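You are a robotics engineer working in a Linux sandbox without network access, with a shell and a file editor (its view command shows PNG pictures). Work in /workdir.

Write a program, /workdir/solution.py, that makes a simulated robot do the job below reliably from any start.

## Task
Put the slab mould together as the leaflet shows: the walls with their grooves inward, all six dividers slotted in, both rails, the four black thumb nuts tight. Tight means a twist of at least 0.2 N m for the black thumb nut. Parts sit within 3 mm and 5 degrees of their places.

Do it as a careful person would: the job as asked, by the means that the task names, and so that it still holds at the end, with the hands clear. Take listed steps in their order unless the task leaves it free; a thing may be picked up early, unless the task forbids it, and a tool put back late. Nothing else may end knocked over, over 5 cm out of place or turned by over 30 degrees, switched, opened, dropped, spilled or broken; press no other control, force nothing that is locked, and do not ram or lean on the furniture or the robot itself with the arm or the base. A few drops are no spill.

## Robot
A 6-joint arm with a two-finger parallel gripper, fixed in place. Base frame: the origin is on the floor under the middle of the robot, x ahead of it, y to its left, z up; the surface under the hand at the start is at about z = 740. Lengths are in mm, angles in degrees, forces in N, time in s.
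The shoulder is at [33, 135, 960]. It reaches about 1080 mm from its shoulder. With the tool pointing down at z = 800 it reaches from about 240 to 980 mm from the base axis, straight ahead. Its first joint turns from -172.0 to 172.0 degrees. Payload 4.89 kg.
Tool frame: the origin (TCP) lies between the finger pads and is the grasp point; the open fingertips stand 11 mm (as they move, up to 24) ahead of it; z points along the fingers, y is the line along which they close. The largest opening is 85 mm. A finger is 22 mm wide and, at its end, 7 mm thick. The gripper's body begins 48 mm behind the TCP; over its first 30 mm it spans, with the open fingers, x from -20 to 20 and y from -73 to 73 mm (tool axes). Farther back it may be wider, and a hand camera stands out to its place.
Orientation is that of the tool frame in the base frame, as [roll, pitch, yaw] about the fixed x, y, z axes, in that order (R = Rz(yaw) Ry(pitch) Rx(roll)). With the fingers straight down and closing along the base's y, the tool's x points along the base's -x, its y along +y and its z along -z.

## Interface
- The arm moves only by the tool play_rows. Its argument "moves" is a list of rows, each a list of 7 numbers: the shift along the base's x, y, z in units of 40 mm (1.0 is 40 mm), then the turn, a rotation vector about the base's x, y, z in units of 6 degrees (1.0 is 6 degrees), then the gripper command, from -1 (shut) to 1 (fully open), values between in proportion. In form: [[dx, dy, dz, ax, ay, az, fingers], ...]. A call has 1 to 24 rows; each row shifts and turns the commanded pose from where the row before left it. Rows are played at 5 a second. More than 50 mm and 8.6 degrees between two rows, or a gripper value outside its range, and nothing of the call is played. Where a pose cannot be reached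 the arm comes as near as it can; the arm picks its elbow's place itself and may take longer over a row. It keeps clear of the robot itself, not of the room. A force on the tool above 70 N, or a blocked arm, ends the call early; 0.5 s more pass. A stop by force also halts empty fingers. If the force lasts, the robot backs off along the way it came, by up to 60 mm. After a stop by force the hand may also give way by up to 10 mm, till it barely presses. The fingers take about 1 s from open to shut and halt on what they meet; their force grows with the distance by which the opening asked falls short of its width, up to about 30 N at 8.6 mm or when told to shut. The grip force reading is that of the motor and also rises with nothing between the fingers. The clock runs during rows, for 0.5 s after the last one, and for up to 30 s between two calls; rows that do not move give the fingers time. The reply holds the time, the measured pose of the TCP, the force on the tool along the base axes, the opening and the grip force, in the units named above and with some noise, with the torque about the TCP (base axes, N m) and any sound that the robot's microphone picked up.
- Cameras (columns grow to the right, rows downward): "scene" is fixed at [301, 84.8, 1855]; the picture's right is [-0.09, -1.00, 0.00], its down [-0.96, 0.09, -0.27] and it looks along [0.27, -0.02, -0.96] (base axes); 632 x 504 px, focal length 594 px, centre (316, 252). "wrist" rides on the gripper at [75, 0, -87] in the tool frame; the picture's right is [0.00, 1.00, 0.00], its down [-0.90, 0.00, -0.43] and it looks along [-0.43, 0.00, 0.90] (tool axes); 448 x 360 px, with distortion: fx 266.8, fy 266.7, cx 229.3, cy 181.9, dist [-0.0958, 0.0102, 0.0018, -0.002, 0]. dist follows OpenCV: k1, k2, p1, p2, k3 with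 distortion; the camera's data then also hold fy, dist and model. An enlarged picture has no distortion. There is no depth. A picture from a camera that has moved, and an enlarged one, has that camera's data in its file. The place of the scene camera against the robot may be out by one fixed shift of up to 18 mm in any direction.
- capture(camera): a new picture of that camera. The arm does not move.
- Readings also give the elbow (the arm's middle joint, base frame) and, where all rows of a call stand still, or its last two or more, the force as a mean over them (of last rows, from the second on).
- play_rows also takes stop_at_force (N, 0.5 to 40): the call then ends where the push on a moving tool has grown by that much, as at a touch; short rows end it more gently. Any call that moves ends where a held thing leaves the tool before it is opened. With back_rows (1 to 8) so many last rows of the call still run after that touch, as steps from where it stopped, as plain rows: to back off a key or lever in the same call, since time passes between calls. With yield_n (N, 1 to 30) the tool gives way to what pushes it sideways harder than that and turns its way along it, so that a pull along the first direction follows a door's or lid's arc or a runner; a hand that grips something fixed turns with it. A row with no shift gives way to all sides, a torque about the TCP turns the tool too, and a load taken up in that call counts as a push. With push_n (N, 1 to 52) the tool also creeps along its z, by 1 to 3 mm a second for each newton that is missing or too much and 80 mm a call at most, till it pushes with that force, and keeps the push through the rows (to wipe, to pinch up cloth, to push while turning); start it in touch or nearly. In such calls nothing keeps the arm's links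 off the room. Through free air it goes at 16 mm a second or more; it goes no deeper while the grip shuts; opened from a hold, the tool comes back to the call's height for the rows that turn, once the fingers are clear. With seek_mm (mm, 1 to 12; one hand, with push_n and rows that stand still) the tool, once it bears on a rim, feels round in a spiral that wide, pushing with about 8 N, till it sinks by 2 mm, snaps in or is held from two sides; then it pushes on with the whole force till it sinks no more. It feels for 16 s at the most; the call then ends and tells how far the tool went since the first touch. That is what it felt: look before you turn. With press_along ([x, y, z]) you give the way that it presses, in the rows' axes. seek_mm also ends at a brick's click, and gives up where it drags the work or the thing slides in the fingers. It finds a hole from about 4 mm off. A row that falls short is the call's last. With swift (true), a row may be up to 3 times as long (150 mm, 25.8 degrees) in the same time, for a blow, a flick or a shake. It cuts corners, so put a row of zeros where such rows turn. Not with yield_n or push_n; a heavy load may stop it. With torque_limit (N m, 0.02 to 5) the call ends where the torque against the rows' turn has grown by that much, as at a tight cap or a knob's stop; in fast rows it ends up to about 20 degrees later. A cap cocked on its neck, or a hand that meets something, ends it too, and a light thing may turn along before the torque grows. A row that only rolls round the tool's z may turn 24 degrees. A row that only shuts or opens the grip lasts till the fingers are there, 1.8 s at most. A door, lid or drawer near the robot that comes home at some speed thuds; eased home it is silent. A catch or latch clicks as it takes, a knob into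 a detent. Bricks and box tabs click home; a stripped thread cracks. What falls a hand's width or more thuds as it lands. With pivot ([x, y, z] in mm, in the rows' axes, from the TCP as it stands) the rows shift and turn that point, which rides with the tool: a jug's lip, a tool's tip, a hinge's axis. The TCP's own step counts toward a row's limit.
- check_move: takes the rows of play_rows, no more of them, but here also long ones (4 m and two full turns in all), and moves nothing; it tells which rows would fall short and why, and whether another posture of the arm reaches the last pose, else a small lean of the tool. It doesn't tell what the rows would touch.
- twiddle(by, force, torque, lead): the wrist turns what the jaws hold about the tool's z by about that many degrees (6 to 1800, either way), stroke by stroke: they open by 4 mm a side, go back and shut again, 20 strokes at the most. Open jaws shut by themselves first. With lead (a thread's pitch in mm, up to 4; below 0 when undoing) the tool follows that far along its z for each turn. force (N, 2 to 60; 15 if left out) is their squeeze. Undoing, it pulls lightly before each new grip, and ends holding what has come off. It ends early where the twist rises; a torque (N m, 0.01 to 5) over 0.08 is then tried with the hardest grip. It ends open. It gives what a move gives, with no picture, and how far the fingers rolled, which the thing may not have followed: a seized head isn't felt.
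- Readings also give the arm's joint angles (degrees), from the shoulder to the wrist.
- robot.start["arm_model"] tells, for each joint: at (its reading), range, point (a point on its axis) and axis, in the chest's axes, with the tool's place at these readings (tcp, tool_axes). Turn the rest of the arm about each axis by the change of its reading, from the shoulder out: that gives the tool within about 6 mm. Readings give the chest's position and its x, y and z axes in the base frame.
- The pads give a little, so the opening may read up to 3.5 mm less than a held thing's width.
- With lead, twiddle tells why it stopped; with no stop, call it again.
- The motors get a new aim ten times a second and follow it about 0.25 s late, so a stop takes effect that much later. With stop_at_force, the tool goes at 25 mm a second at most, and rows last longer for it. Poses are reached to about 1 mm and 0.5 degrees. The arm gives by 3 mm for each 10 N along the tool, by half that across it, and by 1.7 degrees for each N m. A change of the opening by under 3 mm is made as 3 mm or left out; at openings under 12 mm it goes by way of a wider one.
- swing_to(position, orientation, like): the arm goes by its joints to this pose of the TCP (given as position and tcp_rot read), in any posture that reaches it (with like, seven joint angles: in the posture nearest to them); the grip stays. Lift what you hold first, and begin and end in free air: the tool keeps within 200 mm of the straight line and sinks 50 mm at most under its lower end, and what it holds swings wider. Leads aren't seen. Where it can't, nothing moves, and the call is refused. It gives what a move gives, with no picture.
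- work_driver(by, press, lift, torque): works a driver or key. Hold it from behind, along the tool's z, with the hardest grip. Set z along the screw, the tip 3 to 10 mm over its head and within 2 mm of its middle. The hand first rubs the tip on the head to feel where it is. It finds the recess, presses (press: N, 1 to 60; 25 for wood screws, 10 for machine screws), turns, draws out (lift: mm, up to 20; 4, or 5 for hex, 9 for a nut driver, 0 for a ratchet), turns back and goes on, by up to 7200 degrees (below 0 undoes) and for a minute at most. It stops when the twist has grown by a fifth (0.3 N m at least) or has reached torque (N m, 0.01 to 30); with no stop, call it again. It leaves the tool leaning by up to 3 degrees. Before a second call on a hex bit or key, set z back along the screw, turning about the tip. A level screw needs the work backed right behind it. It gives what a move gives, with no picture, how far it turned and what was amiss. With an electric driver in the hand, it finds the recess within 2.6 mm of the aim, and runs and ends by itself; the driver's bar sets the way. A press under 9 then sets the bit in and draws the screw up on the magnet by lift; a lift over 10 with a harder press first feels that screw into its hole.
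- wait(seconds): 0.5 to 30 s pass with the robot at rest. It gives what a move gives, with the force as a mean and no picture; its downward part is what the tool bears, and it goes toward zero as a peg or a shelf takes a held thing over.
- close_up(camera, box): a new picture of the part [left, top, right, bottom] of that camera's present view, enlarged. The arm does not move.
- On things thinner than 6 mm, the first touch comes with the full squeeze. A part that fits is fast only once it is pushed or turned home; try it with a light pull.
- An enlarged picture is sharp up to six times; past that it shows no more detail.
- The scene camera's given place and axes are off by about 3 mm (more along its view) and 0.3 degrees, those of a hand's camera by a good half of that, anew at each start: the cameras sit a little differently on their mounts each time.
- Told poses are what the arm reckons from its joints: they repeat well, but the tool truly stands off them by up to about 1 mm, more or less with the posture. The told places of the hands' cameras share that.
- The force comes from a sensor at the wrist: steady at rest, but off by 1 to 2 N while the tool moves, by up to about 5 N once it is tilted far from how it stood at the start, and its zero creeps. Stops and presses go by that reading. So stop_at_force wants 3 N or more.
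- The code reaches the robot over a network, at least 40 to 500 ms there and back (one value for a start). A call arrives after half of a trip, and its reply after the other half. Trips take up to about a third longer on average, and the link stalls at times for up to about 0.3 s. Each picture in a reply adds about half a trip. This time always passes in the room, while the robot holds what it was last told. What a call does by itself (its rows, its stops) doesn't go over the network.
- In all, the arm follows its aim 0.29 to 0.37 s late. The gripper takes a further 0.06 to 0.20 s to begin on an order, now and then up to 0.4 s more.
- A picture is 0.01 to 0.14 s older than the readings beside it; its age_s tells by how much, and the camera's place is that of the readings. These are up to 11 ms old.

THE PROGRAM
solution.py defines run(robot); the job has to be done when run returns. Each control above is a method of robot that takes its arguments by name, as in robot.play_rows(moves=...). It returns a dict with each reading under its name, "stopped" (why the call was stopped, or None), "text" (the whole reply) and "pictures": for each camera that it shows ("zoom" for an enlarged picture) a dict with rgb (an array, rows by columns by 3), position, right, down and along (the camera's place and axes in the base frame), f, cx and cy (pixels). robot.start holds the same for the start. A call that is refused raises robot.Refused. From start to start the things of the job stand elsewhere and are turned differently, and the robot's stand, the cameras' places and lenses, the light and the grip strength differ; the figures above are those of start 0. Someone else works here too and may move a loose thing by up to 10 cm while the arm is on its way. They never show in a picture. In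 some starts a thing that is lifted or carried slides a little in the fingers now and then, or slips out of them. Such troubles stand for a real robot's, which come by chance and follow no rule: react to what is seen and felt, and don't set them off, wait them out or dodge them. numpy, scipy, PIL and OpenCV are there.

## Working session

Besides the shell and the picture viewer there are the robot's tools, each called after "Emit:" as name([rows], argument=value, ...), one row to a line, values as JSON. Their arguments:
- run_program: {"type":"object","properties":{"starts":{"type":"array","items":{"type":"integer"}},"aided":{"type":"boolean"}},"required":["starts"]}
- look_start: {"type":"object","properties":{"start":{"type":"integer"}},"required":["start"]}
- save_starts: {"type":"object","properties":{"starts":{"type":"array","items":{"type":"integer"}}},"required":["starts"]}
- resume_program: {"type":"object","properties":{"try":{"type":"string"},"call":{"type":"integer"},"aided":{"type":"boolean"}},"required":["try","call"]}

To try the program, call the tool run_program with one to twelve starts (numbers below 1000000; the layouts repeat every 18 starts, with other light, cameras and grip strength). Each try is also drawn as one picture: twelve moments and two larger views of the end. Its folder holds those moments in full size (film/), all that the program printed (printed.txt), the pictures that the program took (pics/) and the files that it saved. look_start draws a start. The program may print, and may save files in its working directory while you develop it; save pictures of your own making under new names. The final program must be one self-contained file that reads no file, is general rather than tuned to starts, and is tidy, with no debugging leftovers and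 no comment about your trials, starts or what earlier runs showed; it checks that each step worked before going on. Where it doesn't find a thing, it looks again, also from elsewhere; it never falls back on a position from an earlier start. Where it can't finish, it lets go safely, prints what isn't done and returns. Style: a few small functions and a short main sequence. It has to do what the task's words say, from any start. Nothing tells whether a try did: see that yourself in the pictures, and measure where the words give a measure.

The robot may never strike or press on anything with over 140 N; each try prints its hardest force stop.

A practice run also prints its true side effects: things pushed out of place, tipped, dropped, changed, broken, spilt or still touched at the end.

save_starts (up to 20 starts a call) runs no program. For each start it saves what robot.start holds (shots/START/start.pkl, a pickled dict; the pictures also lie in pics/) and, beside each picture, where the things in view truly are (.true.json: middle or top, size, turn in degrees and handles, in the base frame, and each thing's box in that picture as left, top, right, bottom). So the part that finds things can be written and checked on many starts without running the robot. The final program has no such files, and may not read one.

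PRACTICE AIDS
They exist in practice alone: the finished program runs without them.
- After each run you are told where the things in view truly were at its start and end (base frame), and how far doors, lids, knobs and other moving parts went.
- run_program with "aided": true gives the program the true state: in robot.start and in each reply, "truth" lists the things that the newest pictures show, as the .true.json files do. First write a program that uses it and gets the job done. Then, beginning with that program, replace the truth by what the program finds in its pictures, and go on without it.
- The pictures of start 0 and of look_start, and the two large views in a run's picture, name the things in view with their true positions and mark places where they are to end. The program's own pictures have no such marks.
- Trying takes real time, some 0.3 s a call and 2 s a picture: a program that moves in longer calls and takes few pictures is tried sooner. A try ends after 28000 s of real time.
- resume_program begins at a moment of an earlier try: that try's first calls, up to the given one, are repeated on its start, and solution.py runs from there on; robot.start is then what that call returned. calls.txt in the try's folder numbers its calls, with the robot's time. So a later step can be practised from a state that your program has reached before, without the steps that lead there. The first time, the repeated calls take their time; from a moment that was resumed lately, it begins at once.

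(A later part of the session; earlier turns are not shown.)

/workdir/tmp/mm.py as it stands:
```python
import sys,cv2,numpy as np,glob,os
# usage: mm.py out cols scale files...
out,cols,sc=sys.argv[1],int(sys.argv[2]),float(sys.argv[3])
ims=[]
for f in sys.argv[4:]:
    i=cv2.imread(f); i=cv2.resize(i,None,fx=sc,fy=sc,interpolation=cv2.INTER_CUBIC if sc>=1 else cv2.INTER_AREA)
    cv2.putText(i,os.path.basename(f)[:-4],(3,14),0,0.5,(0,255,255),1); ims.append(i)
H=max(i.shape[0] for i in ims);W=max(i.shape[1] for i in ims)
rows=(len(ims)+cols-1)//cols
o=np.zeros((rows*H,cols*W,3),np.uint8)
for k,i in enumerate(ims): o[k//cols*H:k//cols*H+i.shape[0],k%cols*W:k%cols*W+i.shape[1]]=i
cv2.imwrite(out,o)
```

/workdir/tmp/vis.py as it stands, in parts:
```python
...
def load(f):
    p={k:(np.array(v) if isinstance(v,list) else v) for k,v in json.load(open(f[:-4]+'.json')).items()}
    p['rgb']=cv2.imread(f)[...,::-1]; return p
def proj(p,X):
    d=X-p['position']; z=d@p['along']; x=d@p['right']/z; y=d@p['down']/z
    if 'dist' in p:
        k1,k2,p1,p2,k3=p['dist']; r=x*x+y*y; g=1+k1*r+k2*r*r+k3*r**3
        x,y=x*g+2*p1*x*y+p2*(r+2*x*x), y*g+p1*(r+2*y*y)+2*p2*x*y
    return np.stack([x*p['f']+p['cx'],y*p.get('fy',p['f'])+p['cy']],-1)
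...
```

Emit:
run_program(starts=[35,29,16,3], aided=true)

```text
start 35: the program ran to its end; ended at 34 s after 25 calls; force stops 0; side effects: none; picture: runs/008_start35/film.png
truly, at the start (base frame, mm): slab mould base middle [600.0, -397.0, 784.0], turned -147.0 degrees; long wall middle [519.0, -171.0, 762.0], turned 56.0 degrees; end wall middle [455.0, -661.0, 762.0], turned -136.0 degrees; long divider middle [366.0, -601.0, 769.0], turned -139.0 degrees; clamp rail middle [842.0, -171.0, 756.0], turned -136.0 degrees; long wall middle [1070.0, -255.0, 762.0], turned 128.0 degrees; end wall middle [505.0, -723.0, 762.0], turned -126.0 degrees; long divider middle [388.0, -627.0, 769.0], turned -139.0 degrees; clamp rail middle [879.0, -209.0, 756.0], turned -136.0 degrees; cross divider middle [277.0, -498.0, 769.0], turned -139.0 degrees; cross divider middle [300.0, -524.0, 769.0], turned -139.0 degrees; cross divider middle [322.0, -550.0, 769.0], turned -139.0 degrees; cross divider middle [344.0, -575.0, 769.0], turned -139.0 degrees; black thumb nut middle [764.0, -117.0, 748.0], turned 163.0 degrees; black thumb nut middle [797.0, -75.0, 748.0], turned 0.0 degrees; black thumb nut middle [669.0, -123.0, 748.0], turned -38.0 degrees
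truly, at the end (base frame, mm): slab mould base middle [600.0, -397.0, 784.0], turned -147.0 degrees; long wall middle [519.0, -171.0, 762.0], turned 56.0 degrees; end wall middle [455.0, -661.0, 762.0], turned -136.0 degrees; long divider middle [366.0, -601.0, 769.0], turned -139.0 degrees; clamp rail middle [842.0, -171.0, 756.0], turned -136.0 degrees; long wall middle [1070.0, -255.0, 762.0], turned 128.0 degrees; end wall middle [505.0, -723.0, 762.0], turned -126.0 degrees; long divider middle [388.0, -627.0, 769.0], turned -139.0 degrees; clamp rail middle [879.0, -209.0, 756.0], turned -136.0 degrees; cross divider middle [277.0, -498.0, 769.0], turned -139.0 degrees; cross divider middle [300.0, -524.0, 769.0], turned -139.0 degrees; cross divider middle [322.0, -550.0, 769.0], turned -139.0 degrees; cross divider middle [344.0, -575.0, 769.0], turned -139.0 degrees; black thumb nut middle [764.0, -117.0, 748.0], turned 163.0 degrees; black thumb nut middle [797.0, -75.0, 748.0], turned 0.0 degrees; black thumb nut middle [669.0, -123.0, 748.0], turned -38.0 degrees

start 29: the program ran to its end; ended at 33 s after 25 calls; force stops 0; side effects: none; picture: runs/008_start29/film.png
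truly, at the start (base frame, mm): slab mould base middle [619.0, 143.0, 784.0], turned -179.0 degrees; long wall middle [416.0, 471.0, 762.0], turned -39.0 degrees; end wall middle [790.0, -137.0, 762.0], turned -92.0 degrees; long divider middle [627.0, -135.0, 769.0], turned -85.0 degrees; clamp rail middle [648.0, 475.0, 756.0], turned -78.0 degrees; long wall middle [577.0, 501.0, 762.0], turned 90.0 degrees; end wall middle [935.0, -144.0, 762.0], turned -25.0 degrees; long divider middle [660.0, -132.0, 769.0], turned -85.0 degrees; clamp rail middle [701.0, 486.0, 756.0], turned -78.0 degrees; cross divider middle [491.0, -148.0, 769.0], turned -85.0 degrees; cross divider middle [525.0, -145.0, 769.0], turned -85.0 degrees; cross divider middle [559.0, -141.0, 769.0], turned -85.0 degrees; cross divider middle [593.0, -138.0, 769.0], turned -85.0 degrees; black thumb nut middle [808.0, 574.0, 748.0], turned 69.0 degrees; black thumb nut middle [680.0, 319.0, 748.0], turned 70.0 degrees; black thumb nut middle [618.0, 312.0, 748.0], turned -9.0 degrees
truly, at the end (base frame, mm): slab mould base middle [619.0, 143.0, 784.0], turned -179.0 degrees; long wall middle [416.0, 471.0, 762.0], turned -39.0 degrees; end wall middle [790.0, -137.0, 762.0], turned -92.0 degrees; long divider middle [627.0, -135.0, 769.0], turned -85.0 degrees; clamp rail middle [648.0, 475.0, 756.0], turned -78.0 degrees; long wall middle [577.0, 501.0, 762.0], turned 90.0 degrees; end wall middle [935.0, -144.0, 762.0], turned -25.0 degrees; long divider middle [660.0, -132.0, 769.0], turned -85.0 degrees; clamp rail middle [701.0, 486.0, 756.0], turned -78.0 degrees; cross divider middle [491.0, -148.0, 769.0], turned -85.0 degrees; cross divider middle [525.0, -145.0, 769.0],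 turned -85.0 degrees; cross divider middle [559.0, -141.0, 769.0], turned -85.0 degrees; cross divider middle [593.0, -138.0, 769.0], turned -85.0 degrees; black thumb nut middle [808.0, 574.0, 748.0], turned 69.0 degrees; black thumb nut middle [680.0, 319.0, 748.0], turned 70.0 degrees; black thumb nut middle [618.0, 312.0, 748.0], turned -9.0 degrees

start 16: the program ran to its end; ended at 35 s after 25 calls; force stops 0; side effects: none; picture: runs/008_start16/film.png
truly, at the start (base frame, mm): slab mould base middle [616.0, -276.0, 784.0], turned -166.0 degrees; long wall middle [512.0, -34.0, 762.0], turned -172.0 degrees; end wall middle [831.0, -487.0, 762.0], turned 86.0 degrees; long divider middle [734.0, -551.0, 769.0], turned -91.0 degrees; clamp rail middle [701.0, 69.0, 756.0], turned -91.0 degrees; long wall middle [964.0, 125.0, 762.0], turned 95.0 degrees; end wall middle [892.0, -552.0, 762.0], turned -90.0 degrees; long divider middle [768.0, -552.0, 769.0], turned -91.0 degrees; clamp rail middle [755.0, 69.0, 756.0], turned -91.0 degrees; cross divider middle [598.0, -549.0, 769.0], turned -91.0 degrees; cross divider middle [632.0, -550.0, 769.0], turned -91.0 degrees; cross divider middle [666.0, -550.0, 769.0], turned -91.0 degrees; cross divider middle [700.0, -551.0, 769.0], turned -91.0 degrees; black thumb nut middle [610.0, 186.0, 748.0], turned -94.0 degrees; black thumb nut middle [754.0, -87.0, 748.0], turned 129.0 degrees; black thumb nut middle [823.0, -146.0, 748.0], turned 2.0 degrees
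truly, at the end (base frame, mm): slab mould base middle [616.0, -276.0, 784.0], turned -166.0 degrees; long wall middle [512.0, -34.0, 762.0], turned -172.0 degrees; end wall middle [831.0, -487.0, 762.0], turned 86.0 degrees; long divider middle [734.0, -551.0, 769.0], turned -91.0 degrees; clamp rail middle [701.0, 69.0, 756.0], turned -91.0 degrees; long wall middle [964.0, 125.0, 762.0], turned 95.0 degrees; end wall middle [892.0, -552.0, 762.0], turned -90.0 degrees; long divider middle [768.0, -552.0, 769.0], turned -91.0 degrees; clamp rail middle [755.0, 69.0, 756.0], turned -91.0 degrees; cross divider middle [598.0, -549.0, 769.0], turned -91.0 degrees; cross divider middle [632.0, -550.0, 769.0], turned -91.0 degrees; cross divider middle [666.0, -550.0, 769.0], turned -91.0 degrees; cross divider middle [700.0, -551.0, 769.0], turned -91.0 degrees; black thumb nut middle [610.0, 186.0, 748.0], turned -94.0 degrees; black thumb nut middle [754.0, -87.0, 748.0], turned 129.0 degrees; black thumb nut middle [823.0, -146.0, 748.0], turned 2.0 degrees

start 3: the program ran to its end; ended at 29 s after 25 calls; force stops 0; side effects: none; picture: runs/008_start3/film.png
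truly, at the start (base frame, mm): slab mould base middle [480.0, -217.0, 784.0], turned 144.0 degrees; long wall middle [702.0, -23.0, 762.0], turned -170.0 degrees; end wall middle [668.0, -431.0, 762.0], turned -144.0 degrees; long divider middle [394.0, -534.0, 769.0], turned -134.0 degrees; clamp rail middle [933.0, -83.0, 756.0], turned -138.0 degrees; long wall middle [882.0, -40.0, 762.0], turned 44.0 degrees; end wall middle [606.0, -757.0, 762.0], turned 114.0 degrees; long divider middle [418.0, -557.0, 769.0], turned -134.0 degrees; clamp rail middle [969.0, -123.0, 756.0], turned -138.0 degrees; cross divider middle [296.0, -440.0, 769.0], turned -134.0 degrees; cross divider middle [320.0, -463.0, 769.0], turned -134.0 degrees; cross divider middle [345.0, -487.0, 769.0], turned -134.0 degrees; cross divider middle [369.0, -510.0, 769.0], turned -134.0 degrees; black thumb nut middle [876.0, -271.0, 748.0], turned -180.0 degrees; black thumb nut middle [810.0, -233.0, 748.0], turned -137.0 degrees; black thumb nut middle [954.0, -229.0, 748.0], turned 88.0 degrees
truly, at the end (base frame, mm): slab mould base middle [480.0, -217.0, 784.0], turned 144.0 degrees; long wall middle [702.0, -23.0, 762.0], turned -170.0 degrees; end wall middle [668.0, -431.0, 762.0], turned -144.0 degrees; long divider middle [394.0, -534.0, 769.0], turned -134.0 degrees; clamp rail middle [933.0, -83.0, 756.0], turned -138.0 degrees; long wall middle [882.0, -40.0, 762.0], turned 44.0 degrees; end wall middle [606.0, -757.0, 762.0], turned 114.0 degrees; long divider middle [418.0, -557.0, 769.0], turned -134.0 degrees; clamp rail middle [969.0, -123.0, 756.0], turned -138.0 degrees; cross divider middle [296.0, -440.0, 769.0], turned -134.0 degrees; cross divider middle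 [320.0, -463.0, 769.0], turned -134.0 degrees; cross divider middle [345.0, -487.0, 769.0], turned -134.0 degrees; cross divider middle [369.0, -510.0, 769.0], turned -134.0 degrees; black thumb nut middle [876.0, -271.0, 748.0], turned -180.0 degrees; black thumb nut middle [810.0, -233.0, 748.0], turned -137.0 degrees; black thumb nut middle [954.0, -229.0, 748.0], turned 88.0 degrees
```

```bash
cd /workdir && python3 tmp/mm.py tmp/a.png 4 0.95 $(ls runs/008_start35/pics/*.png | grep -v 000_) $(ls runs/008_start3/pics/*.png | grep -v 000_ | head -1) $(ls runs/008_start3/pics/*.png | grep -v 000_ | tail -n 3) ; python3 - <<'E'
import cv2
i=cv2.imread('/workdir/tmp/a.png'); cv2.imwrite('/workdir/tmp/a.png',cv2.resize(i,None,fx=0.8,fy=0.8,interpolation=cv2.INTER_AREA))
E
```

```text
(no output)
```

View /workdir/tmp/a.png

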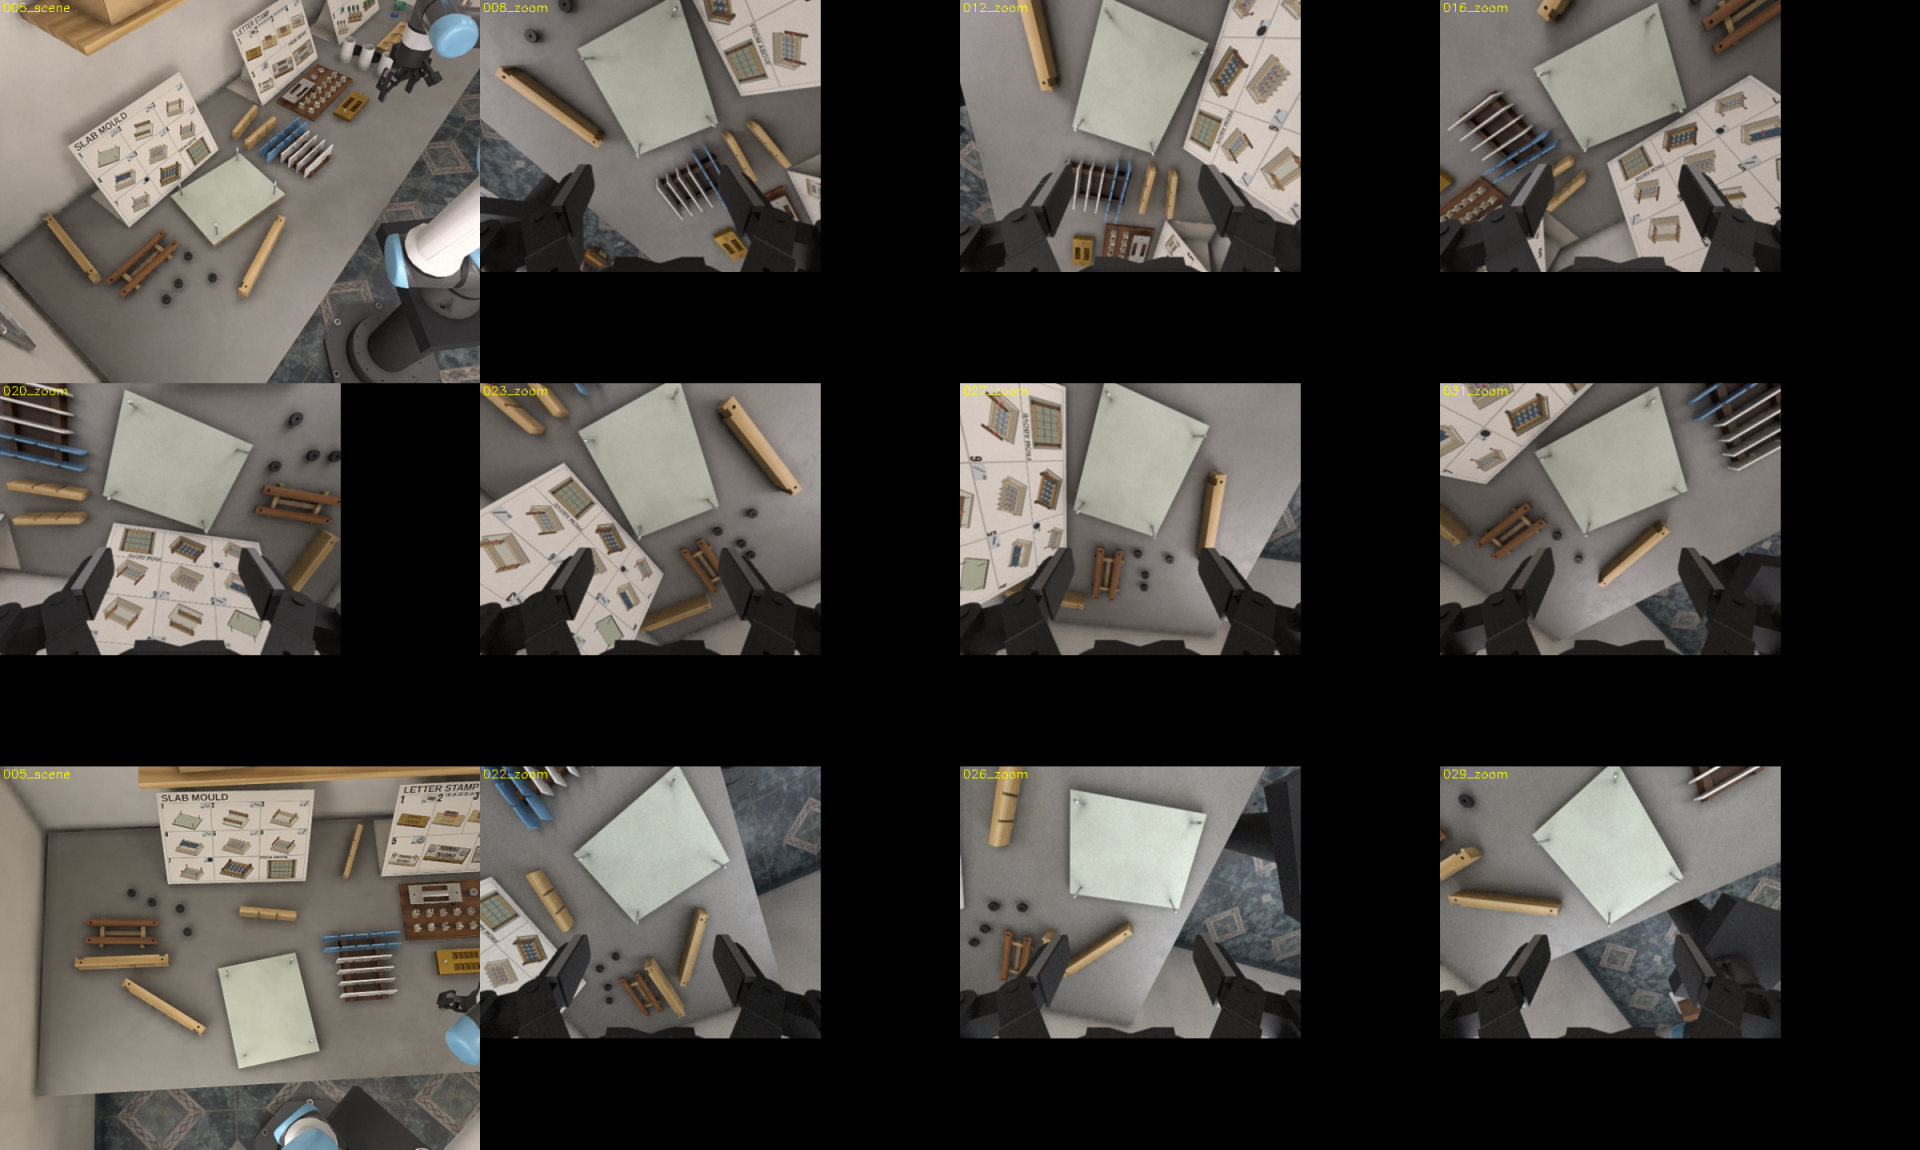

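```bash
cd /workdir
cat > tmp/col.py <<'E'
import sys; sys.path.insert(0,'tmp')
from vis import *
import glob,matplotlib
E
python3 -c "import matplotlib; print(matplotlib.__version__)"; cat > tmp/col.py <<'E'
import sys; sys.path.insert(0,'tmp')
from vis import *
import glob,os
np.set_printoptions(precision=2,suppress=True,linewidth=200)
def feat(rgb):
    l=np.log(rgb.astype(np.float32)+4); return np.stack([l.mean(-1),l[...,0]-l[...,2],l[...,1]-(l[...,0]+l[...,2])/2],-1)
for cam in('scene','wrist'):
  res={}
  for s in sorted(map(int,os.listdir('shots'))):
    p=pickle.load(open(f'shots/{s}/start.pkl','rb'))['pictures'][cam]
    F=feat(cv2.GaussianBlur(p['rgb'],(0,0),0.7))
    m=(abs(F[...,1])<0.3)&(abs(F[...,2])<0.08)&(F[...,0]>4.1)
    g=np.median(F[m],0)
    res.setdefault('gray',[]).append(g)
    for t in json.load(open(f'shots/{s}/pics/000_{cam}.true.json'))['things']:
        c=np.array(t['centre']); u=np.array([np.cos(np.radians(t['yaw'])),np.sin(np.radians(t['yaw'])),0])
        if 'base' in t['name']: c[2]=752
        X=c+np.linspace(-.3,.3,9)[:,None]*t['size'][0]*u
        uv=np.round(proj(p,X)).astype(int)
        if (uv<0).any() or (uv[:,0]>=F.shape[1]).any() or (uv[:,1]>=F.shape[0]).any(): continue
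        res.setdefault(t['name'],[]).append(np.median(F[uv[:,1],uv[:,0]],0)-g)
  print(cam)
  for k,v in res.items(): print('%-16s'%k,len(v),*np.percentile(v,[5,25,50,75,95],axis=0).T)
E
python3 tmp/col.py
```

```text
scene
gray             26 [4.71 4.78 4.82 4.86 4.92] [-0.01  0.04  0.08  0.13  0.19] [0.01 0.01 0.02 0.03 0.03]
slab mould base  26 [-0.18  0.31  0.36  0.41  0.49] [-0.05 -0.03 -0.03 -0.02 -0.01] [-0.    0.04  0.04  0.05  0.05]
long wall        52 [-0.49 -0.12  0.05  0.15  0.27] [-0.03  0.38  0.48  0.5   0.55] [0.02 0.07 0.08 0.09 0.1 ]
end wall         52 [-0.49 -0.24  0.06  0.15  0.19] [0.26 0.4  0.42 0.49 0.57] [0.03 0.07 0.07 0.08 0.1 ]
long divider     52 [-0.87 -0.59 -0.4  -0.22 -0.  ] [-0.65 -0.58 -0.53 -0.43  0.15] [-0.03  0.01  0.03  0.04  0.04]
clamp rail       52 [-0.81 -0.58 -0.52 -0.44 -0.37] [0.09 0.61 0.67 0.7  0.71] [-0.    0.01  0.01  0.01  0.03]
cross divider    104 [-0.84 -0.21  0.13  0.39  0.49] [-0.04 -0.02 -0.01  0.03  0.31] [-0.03 -0.01 -0.01 -0.01 -0.  ]
black thumb nut  78 [-1.23 -1.1  -1.02 -0.85 -0.32] [-0.05 -0.02 -0.01  0.    0.03] [-0.03 -0.02 -0.01  0.    0.01]
wrist
gray             26 [4.58 4.74 4.8  4.85 4.95] [0.02 0.05 0.07 0.11 0.14] [0.   0.01 0.02 0.03 0.04]
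slab mould base  22 [0.01 0.29 0.37 0.41 0.49] [-0.04 -0.02 -0.02 -0.01 -0.  ] [0.01 0.04 0.04 0.04 0.05]
long wall        16 [-0.85 -0.06  0.04  0.15  0.22] [0.03 0.4  0.49 0.52 0.58] [0.03 0.06 0.08 0.09 0.1 ]
clamp rail       19 [-0.92 -0.51 -0.48 -0.44 -0.34] [0.62 0.7  0.72 0.73 0.75] [0.   0.01 0.01 0.02 0.02]
end wall         32 [-0.97 -0.56 -0.25 -0.13 -0.02] [-0.05  0.35  0.47  0.54  0.57] [-0.01  0.05  0.08  0.09  0.09]
black thumb nut  45 [-1.46 -1.24 -1.09 -0.97 -0.64] [-0.09 -0.06 -0.03 -0.01  0.03] [-0.04 -0.02 -0.02 -0.01  0.01]
cross divider    68 [-0.43 -0.24 -0.07  0.26  0.44] [-0.03 -0.01  0.    0.02  0.06] [-0.02 -0.01 -0.01 -0.   -0.  ]
long divider     32 [-0.86 -0.74 -0.66 -0.54  0.14] [-0.66 -0.61 -0.58 -0.53 -0.09] [-0.01  0.03  0.04  0.04  0.05]Traceback (most recent call last):
  File "<string>", line 1, in <module>
    import matplotlib; print(matplotlib.__version__)
    ^^^^^^^^^^^^^^^^^
ModuleNotFoundError: No module named 'matplotlib'
```

```bash
mkdir -p /workdir/src && cd /workdir && cat > src/a_geom.py <<'E'
import itertools

import cv2
import numpy as np
from scipy.spatial.transform import Rotation

TABLE = 740.0           # height of the bench
FLOOR = TABLE + 12.0    # height of the mould's floor
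STUD_X, STUD_Y, STUD_TOP = 116.0, 93.0, 76.0


# ---------------------------------------------------------------- poses

def pose(x=0.0, y=0.0, z=0.0, yaw=0.0, pitch=0.0, roll=0.0):
    T = np.eye(4)
    T[:3, :3] = Rotation.from_euler('xyz', [roll, pitch, yaw], degrees=True).as_matrix()
    T[:3, 3] = x, y, z
    return T


def twist(d):
    """The pose for a shift (mm) and a rotation vector (degrees)."""
    T = pose(*d[:3])
    T[:3, :3] = Rotation.from_rotvec(d[3:], degrees=True).as_matrix()
    return T


def untwist(T):
    return np.r_[T[:3, 3], Rotation.from_matrix(T[:3, :3]).as_rotvec(degrees=True)]


def apply(T, points):
    return np.asarray(points, float) @ T[:3, :3].T + T[:3, 3]


def yaw_of(T):
    return np.degrees(np.arctan2(T[1, 0], T[0, 0]))


def unit(v):
    return v / np.maximum(np.linalg.norm(v, axis=-1, keepdims=True), 1e-9)


def wrap(angle):
    return (angle + 180.0) % 360.0 - 180.0


inv, norm = np.linalg.inv, np.linalg.norm


# ---------------------------------------------------------------- the parts

class Shape:
    """A kind of part. Its origin is the middle of its top, x its length, +y its grooved side.

    cuts are (x, width) of grooves `deep` into the +y side, or of slots from height slot[0] to slot[1].
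    colour is (warmth, greenness, weight of brightness); rest is the height of its top as laid out.
    """

    def __init__(self, name, size, colour, rest, cuts=(), deep=0.0, slot=None, holes=(), bevel=0.0):
        self.name, self.size, self.colour, self.rest = name, np.array(size, float), colour, rest
        self.cuts, self.deep, self.bevel = cuts, deep, bevel
        a, b, h = size[0] / 2, size[1] / 2, size[2]
        ends = [-a] + [x + s * w / 2 for x, w in cuts for s in (-1, 1)] + [a]
        boxes = [[(x0, -b, -h), (x1, b, 0)] for x0, x1 in zip(ends[::2], ends[1::2])]
        if cuts:
            low, high = slot or (-h, 0)
            boxes.append([(-a, -b, low), (a, b - deep, high)])
        self.boxes = np.array(boxes, float)
        self.cores = self.boxes + np.array([[bevel] * 3, [-bevel] * 3])
        self.edges = np.vstack([box_edges(*core) for core in self.cores])
        marks = [ring(x, y, r, -1) for x, y, r in holes]
        if deep or (slot and slot[1] < 0):
            for x, w in cuts:
                for s in (-1, 1):
                    marks.append(line((x + s * w / 2, b - (deep or 2 * b) + 1, 0), (x + s * w / 2, b - 1, 0),
                                      (-s, 0, 0), 0.5))
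        self.marks = np.vstack(marks) if marks else np.zeros((0, 9))


def line(p, q, outward=(0, 0, 0), step=2.0):
    """Rows of (point, tangent, outward direction) along a line."""
    p, q = np.array(p, float), np.array(q, float)
    n = int(np.clip(norm(q - p) / step, 5, 70))
    points = p + (np.arange(n)[:, None] + 1) / (n + 1) * (q - p)
    return np.hstack([points, np.tile(np.r_[unit(q - p), outward], (n, 1))])


def ring(x, y, r, sign):
    a = np.radians(np.arange(0, 360, 15 if sign < 0 else 5))
    c, s, o = np.cos(a), np.sin(a), np.zeros(len(a))
    return np.stack([x + r * c, y + r * s, o, -s, c, o, sign * c, sign * s, o], 1)


def box_edges(low, high):
    corners = list(itertools.product(*zip(low, high)))
    return np.vstack([line(p, q, step=2.0 if p[0] != q[0] or p[2] != q[2] else 0.7)
                      for p, q in itertools.combinations(corners, 2) if np.sum(np.not_equal(p, q)) == 1])


WOOD = (0.48, 0.08, 1.0)
BASE = Shape('base', (290, 230, 0.6), (-0.025, 0.045, 3.0), FLOOR)
LONG_WALL = Shape('long wall', (264, 24, 45), WOOD, TABLE + 45, [(-116, 17), (116, 17)], deep=5,
                  holes=[(-116, -2.5, 3.6), (116, -2.5, 3.6)])
END_WALL = Shape('end wall', (166, 16, 45), WOOD, TABLE + 45, [(-26.2, 5), (26.2, 5)], deep=5, bevel=1.0)
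LONG_DIVIDER = Shape('long divider', (224, 4, 44), (-0.55, 0.035, 1.0), TABLE + 51,
                     [(x, 5) for x in (-64.8, -21.6, 21.6, 64.8)], slot=(-44, -22), bevel=0.5)
CROSS_DIVIDER = Shape('cross divider', (156, 4, 44), (-0.01, -0.01, 3.0), TABLE + 51,
                      [(-26.2, 5), (26.2, 5)], slot=(-22, 0), bevel=0.5)
RAIL = Shape('rail', (212, 20, 9), (0.68, 0.01, 0.0), TABLE + 21,
             holes=[(-STUD_Y, 0, 3.7), (STUD_Y, 0, 3.7)], bevel=0.4)
NUT = Shape('thumb nut', (26, 26, 16), (-0.02, -0.01, -2.0), TABLE + 16)
E
cat > src/b_vision.py <<'E'


# ---------------------------------------------------------------- pictures

def tones(rgb):
    """Brightness, warmth and greenness on a log scale, which leaves the last two alone under shade."""
    r, g, b = np.moveaxis(np.log(rgb + 4.0), -1, 0)
    return np.stack([(r + g + b) / 3, r - b, g - (r + b) / 2], -1)


def grey_of(rgb):
    """The tones of the grey bench, which fills most of a wide picture."""
    t = tones(cv2.blur(rgb.astype(np.float32), (5, 5))).reshape(-1, 3)
    t = t[(abs(t[:, 1]) < 0.3) & (abs(t[:, 2]) < 0.08) & (t[:, 0] > 4.1)]
    return np.median(t, 0)


def likeness(shape, t):
    """How much tones (taken against grey) look like that part; only differences of this matter."""
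    warm, green, weight = shape.colour
    return weight * t[..., 0] - np.hypot((t[..., 1] - warm) / 0.2, (t[..., 2] - green) / 0.035)


class View:
    """A picture with its camera; `fix` corrects the told place of that camera."""

    def __init__(self, picture, grey=None, fix=np.eye(4)):
        self.rgb = picture['rgb'].astype(np.float32)
        self.grey = grey_of(self.rgb) if grey is None else grey
        self.told = pose(*picture['position'])
        axes = np.column_stack([picture[k] for k in ('right', 'down', 'along')])
        self.told[:3, :3] = Rotation.from_matrix(axes).as_matrix()
        self.pose = self.told @ fix
        self.f, self.centre = picture['f'], np.array([picture['cx'], picture['cy']]) - 0.5
        self.size = np.array(self.rgb.shape[1::-1])

    def project(self, points):
        p = apply(inv(self.pose), points)
        return p[..., :2] / np.maximum(p[..., 2:], 1.0) * self.f + self.centre

    def inside(self, uv, margin=0.0):
        return ((uv >= margin) & (uv <= self.size - 1 - margin)).all(-1)

    def sample(self, uv, image=None):
        uv = uv.astype(np.float32)
        return cv2.remap(self.rgb if image is None else image, uv[..., 0], uv[..., 1], cv2.INTER_LINEAR,
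                         borderMode=cv2.BORDER_REPLICATE)


def reach_of_rays(boxes, T, eye, points, grow=0.0):
    """Where each ray from the eye through a point first meets the boxes: 1 is at the point, inf a miss."""
    back = inv(T)
    origin = apply(back, eye)
    step = apply(back, points) - origin
    step[abs(step) < 1e-9] = 1e-9
    low = (boxes[:, None, 0] - grow - origin) / step
    high = (boxes[:, None, 1] + grow - origin) / step
    enter, leave = np.minimum(low, high).max(-1), np.maximum(low, high).min(-1)
    return np.where((enter < leave) & (leave > 0), enter, np.inf).min(0)


def outline(shape, T, eye, blockers=()):
    """Rows of (point, tangent, outward), in the part's frame, along the edges of it that show from the eye."""
    local = apply(inv(T), eye)
    found = [shape.marks] if local[2] > 0 else []
    if len(shape.edges):
        points, tangents = shape.edges[:, :3], shape.edges[:, 3:6]
        across = unit(np.cross(tangents, points - local))
        for out in (across, -across):
            def misses(d):
                return np.isinf(reach_of_rays(shape.cores, np.eye(4), local, points + d * out))
            keep = misses(0.05) & misses(shape.bevel + 1.0) & ~misses(-0.05)
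            found.append(np.hstack([points + shape.bevel * out, tangents, out])[keep])
    rows = np.vstack(found)
    for boxes, place in blockers:
        rows = rows[reach_of_rays(boxes, place, eye, apply(T, rows[:, :3]), 1.0) > 1.0]
    return rows


class Traces:
    """Colour profiles across the expected outline of a part in one view, and how edge-like each spot is."""

    def __init__(self, shape, T, view, blockers, span):
        rows = outline(shape, T, view.pose[:3, 3], blockers)
        self.view, self.rows = view, rows[view.inside(view.project(apply(T, rows[:, :3])), 4)]
        self.points = self.rows[:, :3]
        if not len(self.points):
            return
        self.uv = view.project(apply(T, self.points))
        along, out = (view.project(apply(T, self.points + 0.1 * self.rows[:, k:k + 3])) - self.uv for k in (3, 6))
        along = unit(along)
        self.normal = unit(out - along * (out * along).sum(1, keepdims=True))
        self.mm = apply(inv(view.pose) @ T, self.points)[:, 2] / view.f
        self.half = int(np.clip(span / np.median(self.mm), 3, 150)) + 6
        grid = self.uv[:, None] + np.arange(-self.half, self.half + 1)[:, None] * self.normal[:, None]
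        self.rgb = np.mean([view.sample(grid + k * along[:, None]) for k in (-2, -1, 0, 1, 2)], 0)
        like = likeness(shape, tones(self.rgb) - view.grey).astype(np.float32)
        step = cv2.filter2D(like, -1, np.float32([[1, 2, 1, 0, -1, -2, -1]]) / 4, borderType=cv2.BORDER_REPLICATE)
        self.step = np.maximum(step, 0) * view.inside(grid, 2)

    def offsets(self, T):
        """How far (px) the outline would lie outward of the traces' middles with the part at T."""
        return ((self.view.project(apply(T, self.points)) - self.uv) * self.normal).sum(1)

    def slopes(self, T):
        return np.stack([self.offsets(T @ twist(d * 0.05)) - self.offsets(T) for d in np.eye(6)], 1) / 0.05

    def pick(self, T, span):
        """The best edge within span (mm) of the outline at T: its offset (px) and its weight."""
        k, rows = np.arange(2 * self.half + 1), np.arange(len(self.uv))[:, None]
        away = (k - self.half - self.offsets(T)[:, None]) / np.maximum(span / self.mm, 1.5)[:, None]
        peaks = self.step >= cv2.dilate(self.step, np.ones((1, 3)))
        merit = np.minimum(self.step, 2.0) * peaks * np.exp(-0.5 * away ** 2) * (abs(away) < 2)
        best = 5 + merit[:, 5:-5].argmax(1)[:, None]
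        near = self.rgb[rows, best + np.arange(-4, 5)]
        contrast = unit(near[:, 1:3].mean(1) - near[:, -3:-1].mean(1))
        fall = np.maximum(-np.diff((near * contrast[:, None]).sum(-1)), 0) * [0.3, 0.8, 1, 1, 1, 1, 0.8, 0.3]
        fine = (fall ** 2 * np.arange(-3.5, 4)).sum(1) / ((fall ** 2).sum(1) + 1e-6)
        strength = self.step[rows, best][:, 0] * (merit[rows, best][:, 0] > 0)
        return best[:, 0] - self.half + fine, np.clip((strength - 0.25) / 0.5, 0, 1)


def traces_of(shape, T, views, blockers, span):
    traces = [Traces(shape, T, view, blockers, span) for view in views]
    return [t for t in traces if len(t.points)]


def search(shape, T, views, blockers, ranges):
    """The pose near T, within ranges (three of its six freedoms), whose outline lies best on edges."""
    ranges = np.array(ranges, float)
    lever = np.radians(ranges[3:].max()) * shape.size[0] / 2
    traces = traces_of(shape, T, views, blockers, ranges[:3].max() + lever)
    steps = np.array(list(itertools.product(*[np.linspace(-r, r, 15) if r else [0.0] for r in ranges])))
    score = -0.01 * norm(steps / np.maximum(ranges, 1e-9), axis=1) * sum(len(t.points) for t in traces)
    for t in traces:
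        blur = max(0.7, ranges[:3].max() / 14 / np.median(t.mm))
        wide = cv2.dilate(np.minimum(t.step, 1.5), np.ones((1, 2 * int(blur) + 1)))
        wide = cv2.GaussianBlur(wide, (2 * int(2 * blur) + 1, 1), blur)
        at = np.clip(np.rint(steps @ t.slopes(T).T).astype(int) + t.half, 0, 2 * t.half)
        score = score + wide[np.arange(len(wide)), at].sum(1)
    return T @ twist(steps[score.argmax()])


def fit(shape, T, views, blockers, sigma, prior=None):
    """Settles T on the edges, held to the prior by sigma. Gives the pose and the share of edge found."""
    prior, sigma, share = T if prior is None else prior, np.array(sigma, float), 0.0
    for spans in ((1.5, 1.0, 0.6), (0.5, 0.35, 0.25)):
        traces = traces_of(shape, T, views, blockers, 2 * spans[0])
        for span in spans if traces else ():
            H = np.diag(1 / sigma ** 2)
            g = -H @ untwist(inv(prior) @ T)
            hits = []
            for t in traces:
                at, weight = t.pick(T, span)
                miss, J = at - t.offsets(T), t.slopes(T)
                scale = np.maximum(span / t.mm, 0.6)
                w = weight / (1 + (miss / scale) ** 2) ** 2 / np.maximum(0.25 / t.mm, 1.0) ** 2
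                H, g = H + J.T @ (J * w[:, None]), g + J.T @ (w * miss)
                hits.append((weight > 0.3) & (abs(miss) < np.maximum(0.4 / t.mm, 1.0)))
            T, share = T @ twist(np.linalg.solve(H, g)), np.concatenate(hits).mean()
    return T, share
E
cat > src/dbg_draw.py <<'E'
def overlay(shape,T,view,blockers=(),sc=2,span=0.4):
    im=cv2.resize(np.clip(view.rgb,0,255).astype(np.uint8)[...,::-1],None,fx=sc,fy=sc,interpolation=cv2.INTER_CUBIC)
    t=Traces(shape,T,view,blockers,1.0)
    if len(t.points):
        at,w=t.pick(T,span)
        for uv,a,ww,mm in zip(t.uv,at,w,t.mm):
            ok=ww>0.3 and abs(a)<max(0.4/mm,1)
            p=(uv+0.5)*sc-0.5
            cv2.circle(im,(int(p[0]*16),int(p[1]*16)),14,(0,200,0) if ok else (0,0,255),-1,cv2.LINE_AA,4)
    return im
def montage(ims,cols):
    H=max(i.shape[0] for i in ims);W=max(i.shape[1] for i in ims)
    o=np.zeros(((len(ims)+cols-1)//cols*H,cols*W,3),np.uint8)
    for k,i in enumerate(ims): o[k//cols*H:k//cols*H+i.shape[0],k%cols*W:k%cols*W+i.shape[1]]=i
    return o
E
cat > tmp/t1.py <<'E'
import sys,time; sys.path.insert(0,'tmp')
from vis import load
for f in ('a_geom','b_vision','dbg_draw'): exec(open(f'src/{f}.py').read())
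np.set_printoptions(precision=2,suppress=True,linewidth=200)
P='runs/004_start4/pics/'
grey=View(load(P+'004_zoom.png')).grey; print(grey)
ims=[]
for n,shape,T in [('004',BASE,pose(578,-226,752,-92)),('008',BASE,pose(578,-226,752,-92)),('015',LONG_WALL,pose(345,-136,785,242)),('023',END_WALL,pose(435,-542,785,58)),('026',LONG_DIVIDER,pose(661,-527,791,-91)),('052',RAIL,pose(587,142,761,-94))]:
    v=View(load(P+n+'_zoom.png'),grey)
    t=time.time()
    T1=search(shape,T,[v],[],[6,6,0,0,0,2]); T2,sh=fit(shape,T1,[v],[],[5,5,2,.2,.2,3])
    print(n,untwist(inv(T)@T1),untwist(inv(T)@T2),sh,time.time()-t)
    ims.append(overlay(shape,T2,v,sc=1.4))
cv2.imwrite('tmp/a.png',montage(ims,3))
E
python3 tmp/t1.py
```

```text
[4.77 0.06 0.02]
004 [-0.86  4.29  0.    0.    0.   -0.57] [-1.2   3.94  4.33  0.09  0.04 -0.53] 0.9826388888888888 0.06170082092285156
008 [ 3.43  1.71  0.    0.    0.   -0.29] [ 2.9   1.71  4.28  0.05  0.04 -0.54] 0.9927536231884058 0.04263639450073242
015 [-1.71  2.57  0.    0.    0.   -0.86] [-1.46  2.95 -2.44  0.15 -0.09 -0.68] 1.0 0.05336117744445801
023 [ 0.86 -2.57  0.    0.    0.   -0.57] [ 1.27 -2.89 -1.36 -0.45 -0.09 -0.62] 0.9215686274509803 0.050656795501708984
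026 [0.   3.43 0.   0.   0.   0.  ] [ 0.67  3.17  1.02 -0.19  0.02  0.27] 0.9717514124293786 0.07591390609741211
052 [-0.86  4.29  0.    0.    0.   -0.57] [-0.7   4.23 -4.48  0.    0.08 -0.39] 0.9506172839506173 0.028610706329345703
```

View /workdir/tmp/a.png

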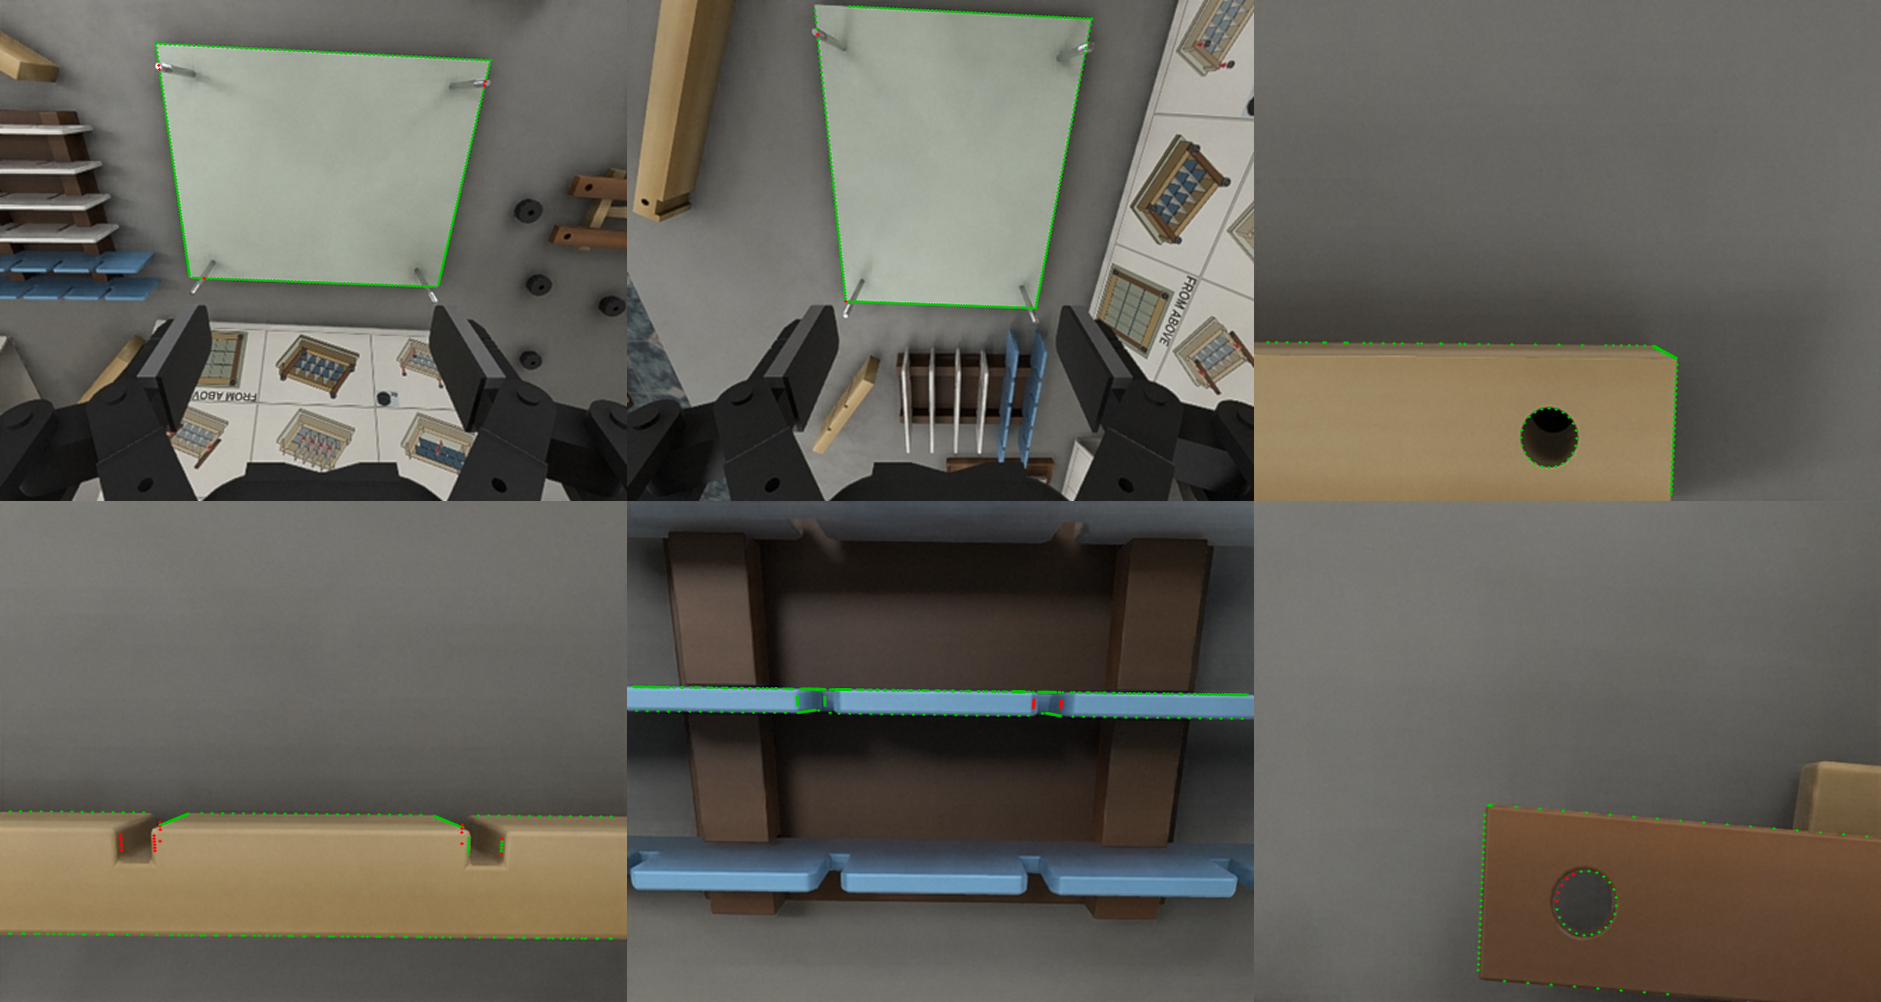

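```bash
cd /workdir && cat > src/c_arm.py <<'E'


# ---------------------------------------------------------------- arm and hand camera

def downward(x, y, z, yaw):
    """The tool pointing down, with its x (the camera's side) toward yaw."""
    return pose(x, y, z, yaw, 0, 180)


def tip_of(opening):
    """How far the fingertips stand ahead of the TCP."""
    return 24.3 - 57.0 * (1 - np.sqrt(1 - ((opening / 2 - 5) / 57.0) ** 2))


def hand_boxes(opening):
    y, z = opening / 2, tip_of(opening)
    finger = np.array([[(-11, y, z - 40), (11, y + 14, z)], [(-20, y - 2, -75), (20, 73, z - 36)]])
    mirror = np.sort(finger * [1, -1, 1], axis=1)
    return np.vstack([finger, mirror, [[(-20, -40, -75), (20, 40, -48)]]])


class Arm:
    def __init__(self, robot):
        self.robot, self.state, self.opening = robot, robot.start, 85.0
        self.lens = robot.start['pictures']['wrist']
        view = View(self.lens)
        self.grey, self.mount, self.fix = view.grey, inv(self.pose) @ view.told, np.eye(4)

    @property
    def pose(self):
        return pose(*self.state['position'], *self.state['tcp_rot'][::-1])

    @property
    def camera(self):
        return self.pose @ self.mount @ self.fix

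    def row(self, start, end):
        turn = Rotation.from_matrix(end[:3, :3] @ start[:3, :3].T).as_rotvec(degrees=True)
        return np.r_[(end[:3, 3] - start[:3, 3]) / 40, turn / 6, self.opening / 42.5 - 1]

    def rows(self, poses, step=45.0, turn=8.0):
        rows = []
        for start, end in zip([self.pose] + poses, poses):
            whole = self.row(start, end)
            n = int(np.ceil(max(norm(whole[:3]) * 40 / step, norm(whole[3:6]) * 6 / turn, 0.5)))
            rows += [np.r_[whole[:6] / n, whole[6]].tolist()] * n
        return rows

    def play(self, rows, **options):
        """Plays the rows; says whether all of them ran."""
        for k in range(0, len(rows), 24):
            self.state = self.robot.play_rows(moves=rows[k:k + 24], **options)
            if self.state['stopped']:
                return False
        return True

    def still(self, count):
        return [self.row(np.eye(4), np.eye(4)).tolist()] * count

    def move(self, *poses, step=45.0, turn=8.0, rest=2, **options):
        return self.play(self.rows(list(poses), step, turn) + self.still(rest), **options)

    def grip(self, opening):
        self.opening = opening
        self.play(self.still(6))
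        return self.state['grip_width']

    def pixels(self, points):
        """Where points lie in the hand camera's own, distorted picture."""
        p = apply(inv(self.camera), points)
        xy = np.clip(p[:, :2] / np.maximum(p[:, 2:], 1.0), -1.5, 1.5)
        k1, k2 = self.lens.get('dist', (0, 0))[:2]
        r = (xy ** 2).sum(1, keepdims=True)
        return xy * (1 + k1 * r + k2 * r * r) * self.lens['f'] + [self.lens['cx'], self.lens['cy']]

    def picture(self, box=None):
        box = [0, 0, *self.lens['rgb'].shape[1::-1]] if box is None else [int(v) for v in box]
        return View(self.robot.close_up(camera='wrist', box=box)['pictures']['zoom'], self.grey, self.fix)

    def look(self, points, zoom=2.5, margin=12):
        """Enlarged pictures that between them cover the points in view."""
        size = np.array(self.lens['rgb'].shape[1::-1])
        uv, tile, views = self.pixels(points), size / zoom, []
        uv = uv[((uv > 2) & (uv < size - 2)).all(1)]
        if not len(uv):
            return views
        low, high = np.maximum(uv.min(0) - margin, 0), np.minimum(uv.max(0) + margin, size)
        counts = np.ceil((high - low) / tile).astype(int)
        for cell in itertools.product(*map(range, counts)):
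            middle = low + (np.array(cell) + 0.5) * (high - low) / counts
            corner = np.clip(middle - tile / 2, 0, size - tile)
            if (abs(uv - middle) < (high - low) / counts / 2).all(1).sum() >= 8:
                views.append(self.picture(np.r_[corner, corner + tile]))
        return views

    def blockers(self):
        return [(hand_boxes(self.state['grip_width']), self.pose)]
E
cat > tmp/metro.py <<'E'
import pickle
def run(robot):
    a=Arm(robot); out={}
    a.move(downward(400,-300,1000,180))
    def shots(name,shape,T,poses,zoom):
        for P in poses:
            a.move(P,rest=4)
            rows=outline(shape,T,a.camera[:3,3],a.blockers())
            vs=a.look(apply(T,rows[:,:3]),zoom)
            out.setdefault(name,[]).append(dict(T=T,tool=a.pose,views=[(v.rgb.astype(np.uint8),v.told,v.f,v.centre) for v in vs]))
    def above(c,yaw,h,back=30,side=0,tilt=0):
        return pose(*c)@downward(0,0,0,yaw)@pose(pitch=tilt)@pose(-back,side,-h)
    c=(578,-226,755)
    shots('base',BASE,pose(*c,-92.3),[above(c,y,240,0) for y in (180,268,88,0)]+[above(c,180,170,0),above(c,180,330,0),above(c,180,240,0,tilt=20),above(c,88,240,0,tilt=-15)],2.5)
    B=pose(*c,-92.3)
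    for sx,sy in ((1,1),(-1,1),(1,-1),(-1,-1)):
        s=apply(B,[sx*116,sy*93,73])
        for yaw,back in ((180,65),(180,10),(90,10)):
            a.move(above(s,yaw,50,back),rest=4)
            vs=a.look(np.tile(s,(9,1)),6)
            T=B; rows=outline(BASE,T,a.camera[:3,3],a.blockers())
            vb=a.look(apply(T,rows[:,:3]),2)
            out.setdefault('stud',[]).append(dict(s=(sx,sy),T=T,tool=a.pose,views=[(v.rgb.astype(np.uint8),v.told,v.f,v.centre) for v in vs+vb]))
    for name,shape,c,yaw in (('lw',LONG_WALL,(345,-136,785),242),('ew',END_WALL,(435,-542,785),58),('ld',LONG_DIVIDER,(661,-527,791),-91),('cd',CROSS_DIVIDER,(525,-526,791),-91),('rail',RAIL,(587,142,761),-94)):
        T=pose(*c,yaw); h=shape.size[0]*0.72-87+20
        y=180+wrap(2*(yaw+90-180))/2
        a.move(downward(*a.pose[:2,3],930,yaw_of(a.pose)),downward(c[0],c[1],930,y))
        shots(name,shape,T,[above(c,y,h,75),above(c,y,h,30),above(c,y,h,0),above(c,y-90,h+40,0),above(c,y-90,h+40,0,40)],3.5)
    out['grey']=a.grey; out['mount']=a.mount
    pickle.dump(out,open('metro.pkl','wb'))
E
cat src/a_geom.py src/b_vision.py src/c_arm.py tmp/metro.py > solution.py
```

```text
(no output)
```

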